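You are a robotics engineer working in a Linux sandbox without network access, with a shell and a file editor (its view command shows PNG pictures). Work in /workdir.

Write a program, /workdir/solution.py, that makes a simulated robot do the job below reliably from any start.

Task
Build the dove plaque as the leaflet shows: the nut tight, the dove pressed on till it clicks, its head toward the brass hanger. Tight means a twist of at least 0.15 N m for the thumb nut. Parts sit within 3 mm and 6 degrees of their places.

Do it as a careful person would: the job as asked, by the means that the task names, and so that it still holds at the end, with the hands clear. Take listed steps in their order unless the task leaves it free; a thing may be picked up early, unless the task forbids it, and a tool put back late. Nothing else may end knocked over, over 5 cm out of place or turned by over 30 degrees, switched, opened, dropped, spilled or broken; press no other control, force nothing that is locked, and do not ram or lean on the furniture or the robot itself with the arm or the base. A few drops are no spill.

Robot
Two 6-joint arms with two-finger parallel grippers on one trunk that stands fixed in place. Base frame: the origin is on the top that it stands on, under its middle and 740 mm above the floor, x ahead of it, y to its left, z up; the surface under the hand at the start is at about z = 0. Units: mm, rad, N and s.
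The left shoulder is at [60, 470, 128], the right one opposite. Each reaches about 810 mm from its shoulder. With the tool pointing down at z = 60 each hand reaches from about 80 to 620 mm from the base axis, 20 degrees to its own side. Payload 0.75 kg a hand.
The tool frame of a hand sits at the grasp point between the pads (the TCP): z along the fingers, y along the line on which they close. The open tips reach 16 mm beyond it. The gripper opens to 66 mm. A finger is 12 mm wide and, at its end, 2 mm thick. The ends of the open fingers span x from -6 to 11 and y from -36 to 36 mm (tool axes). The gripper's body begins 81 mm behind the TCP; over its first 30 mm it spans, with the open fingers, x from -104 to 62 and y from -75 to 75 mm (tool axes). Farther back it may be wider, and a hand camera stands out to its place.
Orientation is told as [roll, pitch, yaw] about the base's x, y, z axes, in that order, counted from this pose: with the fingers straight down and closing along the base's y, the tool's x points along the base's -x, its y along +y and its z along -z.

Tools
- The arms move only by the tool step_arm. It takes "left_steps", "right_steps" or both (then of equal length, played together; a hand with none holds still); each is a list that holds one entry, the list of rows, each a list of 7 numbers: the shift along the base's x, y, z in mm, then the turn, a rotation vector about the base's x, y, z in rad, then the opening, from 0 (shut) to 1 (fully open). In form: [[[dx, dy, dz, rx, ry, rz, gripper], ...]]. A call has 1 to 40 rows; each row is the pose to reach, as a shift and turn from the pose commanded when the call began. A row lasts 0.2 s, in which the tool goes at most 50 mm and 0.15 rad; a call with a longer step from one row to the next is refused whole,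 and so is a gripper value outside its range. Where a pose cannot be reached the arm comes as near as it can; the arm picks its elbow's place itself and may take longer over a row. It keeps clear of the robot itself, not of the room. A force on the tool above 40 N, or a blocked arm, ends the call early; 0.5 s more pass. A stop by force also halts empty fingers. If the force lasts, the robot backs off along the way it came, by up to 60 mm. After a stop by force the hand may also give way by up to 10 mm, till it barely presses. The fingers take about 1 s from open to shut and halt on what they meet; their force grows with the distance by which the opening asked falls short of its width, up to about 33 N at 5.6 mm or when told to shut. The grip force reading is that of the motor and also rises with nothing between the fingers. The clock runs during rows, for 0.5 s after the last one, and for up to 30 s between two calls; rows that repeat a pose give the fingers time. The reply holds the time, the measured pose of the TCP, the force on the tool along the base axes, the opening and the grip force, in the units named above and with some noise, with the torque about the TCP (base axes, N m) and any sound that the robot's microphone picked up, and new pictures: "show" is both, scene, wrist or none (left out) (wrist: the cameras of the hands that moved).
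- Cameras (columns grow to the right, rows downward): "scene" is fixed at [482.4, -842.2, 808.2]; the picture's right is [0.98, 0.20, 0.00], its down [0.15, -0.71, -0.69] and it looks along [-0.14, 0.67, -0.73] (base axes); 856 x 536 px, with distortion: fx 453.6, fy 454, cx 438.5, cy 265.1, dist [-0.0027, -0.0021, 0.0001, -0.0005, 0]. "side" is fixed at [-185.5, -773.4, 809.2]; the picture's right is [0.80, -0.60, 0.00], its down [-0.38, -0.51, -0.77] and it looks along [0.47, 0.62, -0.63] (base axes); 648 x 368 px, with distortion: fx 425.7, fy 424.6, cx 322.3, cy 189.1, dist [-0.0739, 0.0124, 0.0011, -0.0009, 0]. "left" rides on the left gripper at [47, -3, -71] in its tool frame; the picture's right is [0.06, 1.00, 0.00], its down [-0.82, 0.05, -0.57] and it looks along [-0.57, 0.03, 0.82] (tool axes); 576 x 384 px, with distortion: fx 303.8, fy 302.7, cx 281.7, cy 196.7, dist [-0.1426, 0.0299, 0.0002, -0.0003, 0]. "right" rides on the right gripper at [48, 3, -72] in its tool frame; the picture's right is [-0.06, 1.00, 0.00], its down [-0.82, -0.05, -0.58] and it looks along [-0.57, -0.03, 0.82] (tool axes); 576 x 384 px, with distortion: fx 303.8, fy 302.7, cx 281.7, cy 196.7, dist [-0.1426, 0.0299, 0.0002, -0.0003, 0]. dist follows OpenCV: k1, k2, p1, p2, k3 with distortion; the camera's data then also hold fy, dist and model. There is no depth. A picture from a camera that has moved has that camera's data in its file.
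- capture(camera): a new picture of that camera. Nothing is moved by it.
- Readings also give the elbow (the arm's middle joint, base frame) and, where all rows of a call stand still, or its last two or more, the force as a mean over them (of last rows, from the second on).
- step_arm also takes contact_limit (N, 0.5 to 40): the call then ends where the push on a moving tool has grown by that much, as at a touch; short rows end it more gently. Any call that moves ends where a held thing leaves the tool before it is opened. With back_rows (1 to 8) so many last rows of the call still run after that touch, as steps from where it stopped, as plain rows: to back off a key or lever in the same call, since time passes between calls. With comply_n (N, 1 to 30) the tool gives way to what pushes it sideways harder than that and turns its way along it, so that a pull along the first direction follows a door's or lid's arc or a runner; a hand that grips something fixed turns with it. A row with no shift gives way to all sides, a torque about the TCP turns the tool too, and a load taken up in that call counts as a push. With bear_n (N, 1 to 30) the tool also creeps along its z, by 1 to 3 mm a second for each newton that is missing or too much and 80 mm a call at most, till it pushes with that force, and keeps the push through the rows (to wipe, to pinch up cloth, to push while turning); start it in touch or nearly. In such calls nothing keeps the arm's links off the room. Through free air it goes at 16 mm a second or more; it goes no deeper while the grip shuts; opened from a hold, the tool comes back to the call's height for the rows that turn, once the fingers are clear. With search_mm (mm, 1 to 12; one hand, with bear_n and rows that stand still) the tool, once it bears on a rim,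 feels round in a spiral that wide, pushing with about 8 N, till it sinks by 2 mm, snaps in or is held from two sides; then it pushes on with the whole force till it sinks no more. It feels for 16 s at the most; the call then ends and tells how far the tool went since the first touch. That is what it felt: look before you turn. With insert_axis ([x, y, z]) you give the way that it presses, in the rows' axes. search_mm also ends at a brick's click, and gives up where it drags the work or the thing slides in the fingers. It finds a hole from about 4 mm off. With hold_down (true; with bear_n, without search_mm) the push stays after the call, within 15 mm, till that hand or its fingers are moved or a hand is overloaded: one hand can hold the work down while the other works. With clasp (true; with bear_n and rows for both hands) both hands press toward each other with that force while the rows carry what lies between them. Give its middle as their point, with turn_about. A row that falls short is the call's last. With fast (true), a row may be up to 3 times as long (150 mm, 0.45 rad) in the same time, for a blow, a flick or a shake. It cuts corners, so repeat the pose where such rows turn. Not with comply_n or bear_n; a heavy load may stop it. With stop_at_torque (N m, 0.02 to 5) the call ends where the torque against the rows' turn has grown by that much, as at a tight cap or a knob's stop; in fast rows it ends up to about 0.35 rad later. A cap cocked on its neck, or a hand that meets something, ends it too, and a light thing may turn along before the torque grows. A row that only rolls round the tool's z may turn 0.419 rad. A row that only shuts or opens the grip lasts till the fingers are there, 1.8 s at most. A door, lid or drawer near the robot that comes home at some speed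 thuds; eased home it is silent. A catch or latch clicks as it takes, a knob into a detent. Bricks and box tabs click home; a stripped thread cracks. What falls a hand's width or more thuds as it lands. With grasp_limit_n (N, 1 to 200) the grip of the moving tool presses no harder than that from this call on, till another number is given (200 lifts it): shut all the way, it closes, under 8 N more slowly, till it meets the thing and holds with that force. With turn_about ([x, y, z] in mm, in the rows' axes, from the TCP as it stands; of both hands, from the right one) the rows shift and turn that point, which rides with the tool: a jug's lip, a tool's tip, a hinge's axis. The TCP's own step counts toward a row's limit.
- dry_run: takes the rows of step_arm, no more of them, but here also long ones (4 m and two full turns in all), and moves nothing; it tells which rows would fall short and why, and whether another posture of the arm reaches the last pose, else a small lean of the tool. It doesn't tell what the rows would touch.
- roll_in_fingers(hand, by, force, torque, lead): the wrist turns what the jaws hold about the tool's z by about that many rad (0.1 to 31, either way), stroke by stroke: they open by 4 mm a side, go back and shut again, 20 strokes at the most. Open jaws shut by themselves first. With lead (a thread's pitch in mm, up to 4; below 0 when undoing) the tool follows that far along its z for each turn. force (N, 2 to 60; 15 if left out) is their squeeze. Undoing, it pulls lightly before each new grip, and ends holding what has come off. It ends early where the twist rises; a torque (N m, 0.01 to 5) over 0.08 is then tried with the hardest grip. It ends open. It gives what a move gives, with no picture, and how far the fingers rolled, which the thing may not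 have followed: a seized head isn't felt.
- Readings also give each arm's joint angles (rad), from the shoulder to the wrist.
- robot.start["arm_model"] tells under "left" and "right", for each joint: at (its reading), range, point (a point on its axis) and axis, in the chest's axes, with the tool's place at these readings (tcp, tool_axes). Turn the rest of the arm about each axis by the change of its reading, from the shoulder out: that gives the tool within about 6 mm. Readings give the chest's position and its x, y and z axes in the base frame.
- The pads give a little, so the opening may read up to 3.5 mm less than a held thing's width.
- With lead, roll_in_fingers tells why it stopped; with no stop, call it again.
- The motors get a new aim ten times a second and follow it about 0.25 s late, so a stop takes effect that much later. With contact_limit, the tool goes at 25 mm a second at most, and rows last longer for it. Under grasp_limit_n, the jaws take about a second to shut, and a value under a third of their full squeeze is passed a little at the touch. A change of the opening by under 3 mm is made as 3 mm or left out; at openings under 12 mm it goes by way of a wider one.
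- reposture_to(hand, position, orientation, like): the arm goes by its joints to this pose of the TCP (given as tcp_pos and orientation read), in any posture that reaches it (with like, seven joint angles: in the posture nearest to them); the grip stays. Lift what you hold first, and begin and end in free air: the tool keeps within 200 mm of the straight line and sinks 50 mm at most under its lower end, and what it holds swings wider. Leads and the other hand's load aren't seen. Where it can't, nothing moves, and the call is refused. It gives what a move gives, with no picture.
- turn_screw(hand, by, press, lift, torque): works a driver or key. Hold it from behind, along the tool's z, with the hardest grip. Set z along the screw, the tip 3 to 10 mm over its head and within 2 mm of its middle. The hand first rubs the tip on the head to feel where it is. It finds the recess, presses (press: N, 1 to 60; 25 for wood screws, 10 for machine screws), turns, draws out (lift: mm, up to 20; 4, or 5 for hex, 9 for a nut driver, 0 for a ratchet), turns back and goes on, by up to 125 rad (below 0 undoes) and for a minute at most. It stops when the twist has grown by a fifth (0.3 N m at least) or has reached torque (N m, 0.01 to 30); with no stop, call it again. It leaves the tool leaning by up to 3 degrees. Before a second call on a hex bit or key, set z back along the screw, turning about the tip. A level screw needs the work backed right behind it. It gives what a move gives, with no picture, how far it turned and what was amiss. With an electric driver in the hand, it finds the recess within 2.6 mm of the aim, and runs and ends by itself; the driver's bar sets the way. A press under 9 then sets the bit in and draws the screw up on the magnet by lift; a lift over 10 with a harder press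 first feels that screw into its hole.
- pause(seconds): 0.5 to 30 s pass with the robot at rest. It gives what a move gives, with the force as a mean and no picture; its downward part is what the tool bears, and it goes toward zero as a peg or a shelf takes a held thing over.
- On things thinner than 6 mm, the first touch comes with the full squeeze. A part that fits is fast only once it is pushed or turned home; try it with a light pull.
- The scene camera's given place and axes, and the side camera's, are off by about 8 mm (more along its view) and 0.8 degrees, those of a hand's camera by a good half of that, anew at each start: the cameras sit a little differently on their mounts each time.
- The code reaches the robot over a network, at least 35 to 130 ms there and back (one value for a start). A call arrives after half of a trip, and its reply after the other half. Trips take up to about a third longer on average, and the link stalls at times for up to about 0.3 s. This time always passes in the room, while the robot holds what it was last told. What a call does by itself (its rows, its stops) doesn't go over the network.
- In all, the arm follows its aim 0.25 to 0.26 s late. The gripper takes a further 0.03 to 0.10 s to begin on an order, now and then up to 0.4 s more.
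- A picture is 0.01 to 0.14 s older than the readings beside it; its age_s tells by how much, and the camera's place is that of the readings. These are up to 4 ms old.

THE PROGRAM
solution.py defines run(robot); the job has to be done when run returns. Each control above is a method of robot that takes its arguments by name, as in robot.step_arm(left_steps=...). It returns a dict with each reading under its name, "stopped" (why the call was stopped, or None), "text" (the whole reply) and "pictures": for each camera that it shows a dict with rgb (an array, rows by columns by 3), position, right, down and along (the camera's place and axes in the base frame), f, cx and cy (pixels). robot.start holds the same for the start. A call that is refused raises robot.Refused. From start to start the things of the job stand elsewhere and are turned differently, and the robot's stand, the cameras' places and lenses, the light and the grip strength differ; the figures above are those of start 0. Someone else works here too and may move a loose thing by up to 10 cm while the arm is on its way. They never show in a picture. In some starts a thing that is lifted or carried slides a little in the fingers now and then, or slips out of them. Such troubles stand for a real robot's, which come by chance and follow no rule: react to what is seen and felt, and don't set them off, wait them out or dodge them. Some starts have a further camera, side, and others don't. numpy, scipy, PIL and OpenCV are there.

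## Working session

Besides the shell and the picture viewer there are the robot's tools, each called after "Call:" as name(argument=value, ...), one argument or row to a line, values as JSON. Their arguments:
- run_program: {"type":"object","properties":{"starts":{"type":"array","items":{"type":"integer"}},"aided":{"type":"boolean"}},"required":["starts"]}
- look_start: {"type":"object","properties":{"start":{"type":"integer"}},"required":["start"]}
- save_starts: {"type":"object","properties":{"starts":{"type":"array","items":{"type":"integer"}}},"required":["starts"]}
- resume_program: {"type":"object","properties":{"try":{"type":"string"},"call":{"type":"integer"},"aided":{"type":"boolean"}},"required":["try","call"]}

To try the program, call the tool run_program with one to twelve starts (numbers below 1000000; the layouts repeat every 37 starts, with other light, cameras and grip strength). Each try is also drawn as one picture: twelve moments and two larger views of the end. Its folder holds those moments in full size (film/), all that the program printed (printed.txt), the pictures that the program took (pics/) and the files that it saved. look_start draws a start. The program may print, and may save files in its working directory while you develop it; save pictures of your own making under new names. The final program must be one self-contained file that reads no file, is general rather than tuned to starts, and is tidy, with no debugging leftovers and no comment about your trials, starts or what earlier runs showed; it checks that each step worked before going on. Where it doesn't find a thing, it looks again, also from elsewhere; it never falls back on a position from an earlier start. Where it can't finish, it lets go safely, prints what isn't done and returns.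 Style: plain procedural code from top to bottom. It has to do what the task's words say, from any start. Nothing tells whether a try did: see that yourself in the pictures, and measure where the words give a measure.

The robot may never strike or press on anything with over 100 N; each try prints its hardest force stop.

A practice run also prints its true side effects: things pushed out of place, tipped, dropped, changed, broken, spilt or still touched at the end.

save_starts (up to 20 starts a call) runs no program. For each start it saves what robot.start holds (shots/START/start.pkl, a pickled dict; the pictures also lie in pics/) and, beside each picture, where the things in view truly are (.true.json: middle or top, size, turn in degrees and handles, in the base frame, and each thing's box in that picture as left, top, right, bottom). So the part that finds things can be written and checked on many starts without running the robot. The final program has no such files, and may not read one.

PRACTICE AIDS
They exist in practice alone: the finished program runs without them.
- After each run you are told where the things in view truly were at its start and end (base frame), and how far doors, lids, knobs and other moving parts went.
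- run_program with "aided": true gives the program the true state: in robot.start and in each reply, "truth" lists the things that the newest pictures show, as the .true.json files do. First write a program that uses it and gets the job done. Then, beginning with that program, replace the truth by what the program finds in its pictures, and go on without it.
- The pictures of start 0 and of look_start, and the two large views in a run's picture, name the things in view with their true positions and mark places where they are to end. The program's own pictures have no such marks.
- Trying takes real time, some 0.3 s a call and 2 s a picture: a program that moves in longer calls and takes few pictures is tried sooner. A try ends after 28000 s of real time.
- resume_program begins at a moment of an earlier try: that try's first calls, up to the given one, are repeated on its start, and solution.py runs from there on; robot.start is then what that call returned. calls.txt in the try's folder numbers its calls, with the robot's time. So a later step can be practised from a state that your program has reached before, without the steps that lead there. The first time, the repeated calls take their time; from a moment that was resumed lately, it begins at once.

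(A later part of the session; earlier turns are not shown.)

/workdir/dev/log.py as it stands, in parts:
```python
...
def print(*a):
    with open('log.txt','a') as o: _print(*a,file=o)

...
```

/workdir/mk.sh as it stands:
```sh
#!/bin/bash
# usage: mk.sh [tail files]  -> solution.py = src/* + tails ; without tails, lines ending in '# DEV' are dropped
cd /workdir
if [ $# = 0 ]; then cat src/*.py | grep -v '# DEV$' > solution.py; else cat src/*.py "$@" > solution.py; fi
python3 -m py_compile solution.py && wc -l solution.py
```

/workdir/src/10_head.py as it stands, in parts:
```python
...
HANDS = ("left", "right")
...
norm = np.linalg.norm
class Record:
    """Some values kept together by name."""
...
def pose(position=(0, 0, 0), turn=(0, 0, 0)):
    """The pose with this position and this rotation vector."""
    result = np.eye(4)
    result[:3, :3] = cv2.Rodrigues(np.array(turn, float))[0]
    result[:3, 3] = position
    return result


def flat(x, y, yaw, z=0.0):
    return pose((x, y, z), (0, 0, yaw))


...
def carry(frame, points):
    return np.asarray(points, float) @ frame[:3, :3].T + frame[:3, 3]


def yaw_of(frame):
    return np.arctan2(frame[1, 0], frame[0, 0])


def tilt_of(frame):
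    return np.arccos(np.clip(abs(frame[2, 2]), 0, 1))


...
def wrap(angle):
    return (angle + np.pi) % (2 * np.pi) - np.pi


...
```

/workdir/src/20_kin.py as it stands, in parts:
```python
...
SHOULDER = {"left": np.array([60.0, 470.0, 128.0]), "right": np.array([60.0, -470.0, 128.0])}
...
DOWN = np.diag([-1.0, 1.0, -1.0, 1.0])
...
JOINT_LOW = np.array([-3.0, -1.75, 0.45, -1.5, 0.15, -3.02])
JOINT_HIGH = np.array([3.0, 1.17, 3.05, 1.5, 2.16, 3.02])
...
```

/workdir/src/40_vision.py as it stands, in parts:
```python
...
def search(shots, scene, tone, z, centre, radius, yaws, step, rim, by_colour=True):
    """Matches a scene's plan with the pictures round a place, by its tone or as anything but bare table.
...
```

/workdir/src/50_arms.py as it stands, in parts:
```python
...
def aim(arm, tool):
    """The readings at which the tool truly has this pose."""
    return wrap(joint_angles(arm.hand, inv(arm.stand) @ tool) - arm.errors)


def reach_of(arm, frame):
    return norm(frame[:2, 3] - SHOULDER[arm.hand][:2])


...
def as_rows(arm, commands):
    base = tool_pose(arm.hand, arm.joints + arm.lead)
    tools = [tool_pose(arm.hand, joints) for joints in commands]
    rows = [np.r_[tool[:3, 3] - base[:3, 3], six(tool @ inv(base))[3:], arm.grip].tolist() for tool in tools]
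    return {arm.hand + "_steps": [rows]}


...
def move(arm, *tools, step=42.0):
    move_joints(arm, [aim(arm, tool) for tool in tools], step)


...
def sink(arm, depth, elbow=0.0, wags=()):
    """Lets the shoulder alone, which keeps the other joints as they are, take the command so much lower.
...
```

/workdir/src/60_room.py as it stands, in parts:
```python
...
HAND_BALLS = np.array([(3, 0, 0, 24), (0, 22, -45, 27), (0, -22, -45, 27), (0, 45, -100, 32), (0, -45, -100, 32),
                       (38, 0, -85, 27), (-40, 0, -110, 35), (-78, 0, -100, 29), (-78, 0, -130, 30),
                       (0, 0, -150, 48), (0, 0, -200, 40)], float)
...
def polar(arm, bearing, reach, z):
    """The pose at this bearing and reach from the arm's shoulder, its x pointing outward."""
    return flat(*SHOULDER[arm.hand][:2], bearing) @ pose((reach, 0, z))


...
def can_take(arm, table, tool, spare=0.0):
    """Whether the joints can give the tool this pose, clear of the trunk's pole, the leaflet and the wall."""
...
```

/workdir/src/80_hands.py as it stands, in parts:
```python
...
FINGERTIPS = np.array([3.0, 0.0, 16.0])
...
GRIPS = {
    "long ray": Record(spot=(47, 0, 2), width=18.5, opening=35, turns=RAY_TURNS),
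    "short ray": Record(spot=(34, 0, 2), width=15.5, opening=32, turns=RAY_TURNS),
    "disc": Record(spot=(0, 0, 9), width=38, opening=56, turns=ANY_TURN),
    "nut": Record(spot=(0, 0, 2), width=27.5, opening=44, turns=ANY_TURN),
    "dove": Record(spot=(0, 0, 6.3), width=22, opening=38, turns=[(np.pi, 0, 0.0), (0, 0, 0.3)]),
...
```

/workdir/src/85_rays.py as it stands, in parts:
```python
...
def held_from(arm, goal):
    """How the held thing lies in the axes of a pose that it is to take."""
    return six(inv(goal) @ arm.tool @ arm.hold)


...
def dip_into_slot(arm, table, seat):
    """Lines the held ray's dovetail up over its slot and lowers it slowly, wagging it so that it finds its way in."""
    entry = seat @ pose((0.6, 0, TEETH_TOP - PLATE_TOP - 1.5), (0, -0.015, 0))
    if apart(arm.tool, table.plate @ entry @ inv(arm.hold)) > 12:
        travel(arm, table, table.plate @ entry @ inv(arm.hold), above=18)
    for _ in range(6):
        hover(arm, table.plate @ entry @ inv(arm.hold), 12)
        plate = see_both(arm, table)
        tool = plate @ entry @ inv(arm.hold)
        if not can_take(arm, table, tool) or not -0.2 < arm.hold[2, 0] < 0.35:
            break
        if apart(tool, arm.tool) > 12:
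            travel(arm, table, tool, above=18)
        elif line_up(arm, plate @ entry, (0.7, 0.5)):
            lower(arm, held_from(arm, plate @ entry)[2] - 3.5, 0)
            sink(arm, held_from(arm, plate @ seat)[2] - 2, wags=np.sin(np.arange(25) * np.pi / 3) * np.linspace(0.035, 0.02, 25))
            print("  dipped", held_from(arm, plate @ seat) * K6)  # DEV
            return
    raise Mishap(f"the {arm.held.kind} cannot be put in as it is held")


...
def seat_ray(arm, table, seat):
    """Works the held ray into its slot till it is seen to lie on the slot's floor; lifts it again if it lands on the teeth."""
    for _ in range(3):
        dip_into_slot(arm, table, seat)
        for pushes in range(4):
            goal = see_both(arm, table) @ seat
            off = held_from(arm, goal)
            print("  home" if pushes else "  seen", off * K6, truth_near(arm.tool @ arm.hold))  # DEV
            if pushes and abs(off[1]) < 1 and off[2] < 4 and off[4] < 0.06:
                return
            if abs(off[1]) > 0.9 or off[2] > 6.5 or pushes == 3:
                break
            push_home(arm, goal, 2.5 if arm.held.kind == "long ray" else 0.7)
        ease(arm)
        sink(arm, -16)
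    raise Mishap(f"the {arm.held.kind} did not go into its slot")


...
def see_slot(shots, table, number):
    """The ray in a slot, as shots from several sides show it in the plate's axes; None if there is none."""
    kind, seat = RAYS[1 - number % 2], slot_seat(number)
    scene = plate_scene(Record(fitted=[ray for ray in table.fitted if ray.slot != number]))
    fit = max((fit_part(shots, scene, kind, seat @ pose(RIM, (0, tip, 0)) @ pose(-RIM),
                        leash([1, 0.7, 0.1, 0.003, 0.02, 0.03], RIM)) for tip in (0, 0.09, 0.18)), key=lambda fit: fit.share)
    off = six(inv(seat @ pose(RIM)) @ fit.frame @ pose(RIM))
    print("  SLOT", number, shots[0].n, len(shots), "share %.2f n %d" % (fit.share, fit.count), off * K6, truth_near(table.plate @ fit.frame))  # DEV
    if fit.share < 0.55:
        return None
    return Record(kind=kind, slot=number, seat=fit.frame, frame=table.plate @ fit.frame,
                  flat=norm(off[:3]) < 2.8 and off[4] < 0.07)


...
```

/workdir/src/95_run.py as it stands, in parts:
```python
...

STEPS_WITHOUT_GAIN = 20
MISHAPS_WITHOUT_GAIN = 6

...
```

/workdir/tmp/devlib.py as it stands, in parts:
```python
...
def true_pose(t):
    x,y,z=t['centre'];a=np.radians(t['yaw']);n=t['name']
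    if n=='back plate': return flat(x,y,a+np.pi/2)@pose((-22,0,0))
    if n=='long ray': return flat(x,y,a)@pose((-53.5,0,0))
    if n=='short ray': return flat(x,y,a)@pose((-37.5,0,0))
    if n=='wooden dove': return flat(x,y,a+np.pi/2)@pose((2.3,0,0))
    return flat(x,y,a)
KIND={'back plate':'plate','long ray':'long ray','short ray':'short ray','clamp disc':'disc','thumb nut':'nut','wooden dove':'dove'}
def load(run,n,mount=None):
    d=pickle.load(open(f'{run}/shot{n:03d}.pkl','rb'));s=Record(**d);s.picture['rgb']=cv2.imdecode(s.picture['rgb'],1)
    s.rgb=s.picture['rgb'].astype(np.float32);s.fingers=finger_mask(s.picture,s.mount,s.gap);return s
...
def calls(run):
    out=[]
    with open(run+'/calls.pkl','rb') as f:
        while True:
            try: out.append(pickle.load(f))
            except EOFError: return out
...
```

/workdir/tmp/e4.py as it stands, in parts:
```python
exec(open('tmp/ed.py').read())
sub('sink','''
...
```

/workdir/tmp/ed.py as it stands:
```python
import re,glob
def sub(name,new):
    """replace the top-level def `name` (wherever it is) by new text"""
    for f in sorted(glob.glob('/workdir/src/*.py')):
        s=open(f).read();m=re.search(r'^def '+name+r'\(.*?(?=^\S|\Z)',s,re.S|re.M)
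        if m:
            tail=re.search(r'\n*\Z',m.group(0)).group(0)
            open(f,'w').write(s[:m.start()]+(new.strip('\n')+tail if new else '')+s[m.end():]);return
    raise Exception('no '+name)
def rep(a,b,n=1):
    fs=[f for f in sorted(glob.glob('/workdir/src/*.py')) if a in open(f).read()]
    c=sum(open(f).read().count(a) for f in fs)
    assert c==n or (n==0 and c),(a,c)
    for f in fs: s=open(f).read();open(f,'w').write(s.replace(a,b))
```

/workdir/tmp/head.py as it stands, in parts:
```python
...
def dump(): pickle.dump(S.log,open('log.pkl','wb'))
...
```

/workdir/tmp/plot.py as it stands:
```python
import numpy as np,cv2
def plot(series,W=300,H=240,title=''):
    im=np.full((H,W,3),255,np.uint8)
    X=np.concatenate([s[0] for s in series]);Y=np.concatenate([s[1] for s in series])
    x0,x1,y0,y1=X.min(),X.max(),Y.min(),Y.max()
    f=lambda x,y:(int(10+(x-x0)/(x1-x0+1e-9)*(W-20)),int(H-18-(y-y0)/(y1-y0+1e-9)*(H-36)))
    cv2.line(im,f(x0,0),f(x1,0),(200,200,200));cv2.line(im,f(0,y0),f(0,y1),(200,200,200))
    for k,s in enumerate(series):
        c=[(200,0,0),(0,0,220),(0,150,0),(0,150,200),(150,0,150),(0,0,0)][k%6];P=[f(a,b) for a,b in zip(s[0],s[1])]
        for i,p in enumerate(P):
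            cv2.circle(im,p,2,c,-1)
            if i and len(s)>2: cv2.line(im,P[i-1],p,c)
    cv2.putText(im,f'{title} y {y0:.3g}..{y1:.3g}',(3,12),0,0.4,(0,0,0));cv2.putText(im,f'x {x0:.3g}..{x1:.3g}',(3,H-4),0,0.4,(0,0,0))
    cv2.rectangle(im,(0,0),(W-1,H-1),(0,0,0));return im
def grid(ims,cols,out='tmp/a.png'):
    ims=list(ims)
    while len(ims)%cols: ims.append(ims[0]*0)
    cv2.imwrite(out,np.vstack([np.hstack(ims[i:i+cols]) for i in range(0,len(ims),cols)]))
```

View /workdir/tmp/a.png

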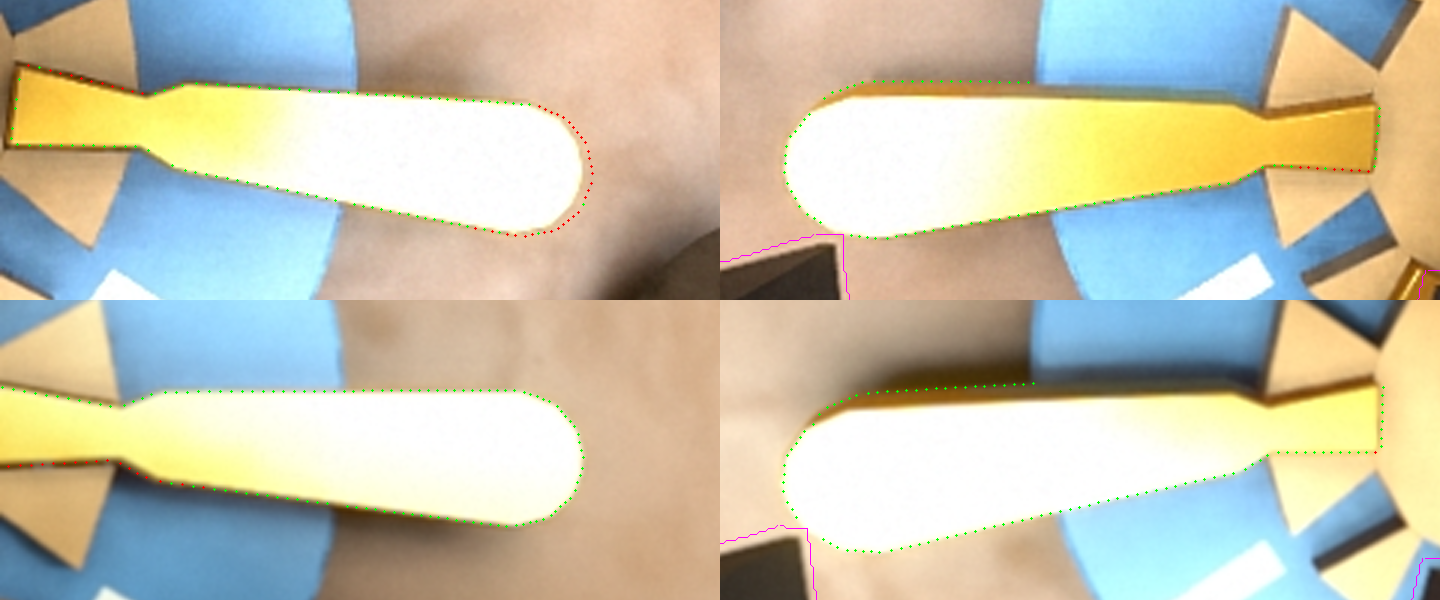

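```bash
cd /workdir && python3 - <<'EOF'
exec(open('tmp/ed.py').read())
rep("if not can_take(arm, table, tool) or not -0.2 < arm.hold[2, 0] < 0.35:","if not can_take(arm, table, tool) or tilt_of(arm.hold) > 0.18:")
rep("sink(arm, held_from(arm, plate @ seat)[2] - 2, wags=np.sin(np.arange(25) * np.pi / 3) * np.linspace(0.035, 0.02, 25))","sink(arm, held_from(arm, plate @ seat)[2], wags=0.04 * np.sin(np.arange(31) * np.pi / 3))")
rep("off[2] < 4 and off[4] < 0.06","off[2] < 5.5 and off[4] < 0.06")
rep("off[4] < 0.07)","off[4] < 0.11)")
rep("MISHAPS_WITHOUT_GAIN = 6","MISHAPS_WITHOUT_GAIN = 10")
rep("STEPS_WITHOUT_GAIN = 20","STEPS_WITHOUT_GAIN = 30")
EOF
cat > tmp/n1.py <<'EOF'
exec(open('/workdir/tmp/devlib.py').read())
import json
R=[]
for d in glob.glob('shots/*'):
    n=int(d.split('/')[1]);T={}
    for f in glob.glob(d+'/**/*.true.json',recursive=True):
        j=json.load(open(f));j=j if isinstance(j,list) else j.get('things',j)
        for t in j:
            if t['name'] in KIND: T[(t['name'],*t['centre'])]=t
    for t in T.values():
        k=KIND[t['name']];F=true_pose(t);p=carry(F,GRIPS[k].spot)
        h=min(HANDS,key=lambda h:norm(p[:2]-SHOULDER[h][:2]));w=p[:2]-SHOULDER[h][:2]
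        R.append((int(norm(w)),n%37,k,h,int(np.degrees(wrap(yaw_of(F)-np.arctan2(w[1],w[0]))))))
R=sorted(set(R));print(R[:14]);print(R[-6:])
C=calls('runs/027_start3');import re
print(sorted((float(re.search(r'short by (\S+) mm',C[i][2]['text'])[1]),i) for i in range(826,1218))[:10])
print([C[i][2]['text'][150:330] for i in range(826,1218) if 'it does' in C[i][2]['text']][:2])
EOF
python3 tmp/n1.py
```

```text
[(125, 20, 'nut', 'right', 118), (128, 27, 'short ray', 'right', -114), (132, 3, 'short ray', 'right', -117), (133, 25, 'nut', 'right', -125), (134, 12, 'nut', 'right', 23), (135, 21, 'short ray', 'right', 42), (138, 27, 'long ray', 'left', 58), (140, 23, 'short ray', 'right', 125), (144, 10, 'short ray', 'right', 25), (146, 13, 'nut', 'right', 171), (147, 8, 'short ray', 'right', -44), (148, 17, 'short ray', 'right', 75), (149, 9, 'long ray', 'left', 110), (151, 29, 'short ray', 'right', 15)]
[(608, 23, 'long ray', 'left', 44), (615, 5, 'dove', 'left', 18), (617, 28, 'plate', 'right', 129), (631, 21, 'long ray', 'left', -48), (635, 4, 'long ray', 'left', -73), (653, 30, 'short ray', 'left', -42)]
[(3.0, 1100), (4.0, 1027), (4.0, 1039), (4.0, 1070), (4.0, 1108), (4.0, 1150), (5.0, 1056), (6.0, 998), (6.0, 1075), (6.0, 1110)]
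['aches the last pose from here; it does with the tool turned by [-0.367, 0.367, 0.0] rad about the base axes)', 'aches the last pose from here; it does with the tool turned by [-0.192, 0.175, 0.0] rad about the base axes)']
```

```bash
cd /workdir && cat > dev/t_dry.py <<'EOF'

def finish(robot,arms,table):
    arm=arms[1];rng=np.random.default_rng(0);out=[]
    move(arm,polar(arm,.4,260,150)@DOWN)
    while len(out)<900:
        T=polar(arm,rng.uniform(0,1.2),rng.uniform(85,175),3)@pose(turn=(rng.normal()*.2,rng.uniform(-.2,.8),0))@flat(0,0,rng.uniform(-3,3))@DOWN@pose(-FINGERTIPS)
        q=aim(arm,T)
        if (q<JOINT_LOW-.1).any() or (q>JOINT_HIGH+.1).any() or abs(q[5])>3: continue
        out.append((T,q,robot.dry_run(**as_rows(arm,[(arm.joints+q)/2-(0,.1,.1,0,0,0),q]))['text']))
    pickle.dump(out,open('dry.pkl','wb'))
EOF
./mk.sh dev/log.py dev/t_dry.py
```

```text
2086 solution.py
```

Call:
run_program(
  starts=[3],
  aided=true,
)

```text
start 3: the program ran to its end; ended at 98 s after 901 calls; force stops 0; side effects: none; picture: runs/031_start3/film.png
truly, at the start (base frame, mm): back plate middle [371.0, -60.0, 31.0], turned -76.0 degrees; long ray middle [346.0, 133.0, 6.0], turned 5.0 degrees; long ray middle [126.0, 149.0, 6.0], turned -27.0 degrees; long ray middle [431.0, 95.0, 6.0], turned -164.0 degrees; long ray middle [163.0, -53.0, 6.0], turned -107.0 degrees; long ray middle [353.0, 192.0, 6.0], turned 10.0 degrees; long ray middle [300.0, 282.0, 6.0], turned -1.0 degrees; short ray middle [210.0, -216.0, 6.0], turned -58.0 degrees; short ray middle [421.0, -196.0, 6.0], turned 2.0 degrees; short ray middle [354.0, -498.0, 6.0], turned 137.0 degrees; short ray middle [181.0, -421.0, 6.0], turned -94.0 degrees;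 short ray middle [282.0, -341.0, 6.0], turned -15.0 degrees; short ray middle [379.0, -336.0, 6.0], turned 83.0 degrees; clamp disc middle [661.0, -425.0, 9.0], turned 24.0 degrees; thumb nut middle [448.0, -448.0, 6.0], turned 8.0 degrees; wooden dove middle [103.0, 303.0, 9.0], turned -149.0 degrees
truly, at the end (base frame, mm): back plate middle [371.0, -60.0, 31.0], turned -76.0 degrees; long ray middle [346.0, 133.0, 6.0], turned 5.0 degrees; long ray middle [126.0, 149.0, 6.0], turned -27.0 degrees; long ray middle [431.0, 95.0, 6.0], turned -164.0 degrees; long ray middle [163.0, -53.0, 6.0], turned -107.0 degrees; long ray middle [353.0, 192.0, 6.0], turned 10.0 degrees; long ray middle [300.0, 282.0, 6.0], turned -1.0 degrees; short ray middle [210.0, -216.0, 6.0], turned -58.0 degrees; short ray middle [421.0, -196.0, 6.0], turned 2.0 degrees; short ray middle [354.0, -498.0, 6.0], turned 137.0 degrees; short ray middle [181.0, -421.0, 6.0], turned -94.0 degrees; short ray middle [282.0, -341.0, 6.0], turned -15.0 degrees; short ray middle [379.0, -336.0, 6.0], turned 83.0 degrees; clamp disc middle [661.0, -425.0, 9.0], turned 24.0 degrees; thumb nut middle [448.0, -448.0, 6.0], turned 8.0 degrees; wooden dove middle [103.0, 303.0, 9.0], turned -149.0 degrees
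```

```bash
cd /workdir && cat > tmp/n2.py <<'EOF'
exec(open('/workdir/tmp/devlib.py').read())
import re,collections
D=pickle.load(open(glob.glob('runs/031*/dry.pkl')[0],'rb'))
why=[(re.search(r'row \d+: ([^;(]*)',t) or [0,'ok'])[1] for T,q,t in D];print(collections.Counter(why))
Q=np.array([q for T,q,t in D]);why=np.array(why)
for w in set(why): print(w,Q[why==w].min(0),Q[why==w].max(0))
def gap(T):
    c=carry(T,HAND_BALLS[:,:3]);return (np.hypot(norm(c[:,:2]-SHOULDER['right'][:2],axis=1),np.maximum(c[:,2]-128,0))-HAND_BALLS[:,3]).min()
G=np.array([gap(T) for T,q,t in D]);body=np.array(['body' in w for w in why]);ok=why=='ok'
for a in range(-10,130,10): m=(G>a)&(G<=a+10);print(a,(m&ok).sum(),(m&body).sum(),end=' | ')
print()
A=Record(hand='right');r=np.array([reach_of(A,T@pose(FINGERTIPS)) for T,q,t in D]);lean=np.array([(reach_of(A,T@pose((0,0,-100)))-reach_of(A,T))/100 for T,q,t in D])
for a in range(85,175,15): print(a,*['%2d/%2d'%((m&ok).sum(),m.sum()) for b in np.arange(-.2,.7,.15) for m in [(r>a)&(r<=a+15)&(lean>b)&(lean<=b+.15)]])
EOF
python3 tmp/n2.py
```

```text
Counter({"the arm would meet the robot's body": 607, 'ok': 279, 'joint 6 at its end ': 14})
the arm would meet the robot's body [-0.61 -1.02  2.36 -0.61  0.63 -2.97] [2.26 0.29 3.01 0.61 1.39 3.  ]
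ok [-0.39 -0.4   2.21 -0.31  0.77 -2.96] [1.38 0.36 2.75 0.5  1.47 2.97]
joint 6 at its end  [-0.12 -0.3   2.25 -0.18  0.86 -2.92] [1.4  0.27 2.67 0.25 1.41 2.77]
-10 0 2 | 0 0 8 | 10 0 24 | 20 0 26 | 30 0 32 | 40 0 59 | 50 0 57 | 60 1 64 | 70 1 99 | 80 3 69 | 90 18 67 | 100 23 51 | 110 34 35 | 120 57 9 | 
85  0/17  0/28  0/31  0/18  0/23  0/23
100  0/16  0/26  0/35  0/21  1/19  4/25
115  0/23  0/20  0/22  0/23  4/26 13/26
130  0/20  1/23  5/30  6/22 20/31 14/22
145  0/20  4/21  7/26 14/21 19/20 40/41
160  1/20 11/23 18/21 27/28 27/28 27/28
```

```bash
cd /workdir && ls && wc -l src/* && cat mk.sh rs.sh
```

```text
__pycache__
dev
mk.sh
old
pics
rs.sh
runs
shots
solution.py
src
start0
tmp
   93 src/10_head.py
   51 src/20_kin.py
   98 src/30_models.py
  321 src/40_vision.py
  176 src/50_arms.py
  138 src/60_room.py
  297 src/70_find.py
  250 src/80_hands.py
  262 src/85_rays.py
  220 src/90_centre.py
   93 src/95_run.py
 1999 total
#!/bin/bash
# usage: mk.sh [tail files]  -> solution.py = src/* + tails ; without tails, lines ending in '# DEV' are dropped
cd /workdir
if [ $# = 0 ]; then cat src/*.py | grep -v '# DEV$' > solution.py; else cat src/*.py "$@" > solution.py; fi
python3 -m py_compile solution.py && wc -l solution.py
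#!/bin/bash
# rs.sh RUNDIR CALL [tails] : build solution.py for resume_program
cd /workdir; python3 -c "print('RESUME=',($2,open('runs/$1/ck%04d.pkl'%$2,'rb').read()))" > dev/resume.py; shift; shift; ./mk.sh dev/log.py dev/resume.py "$@"
```

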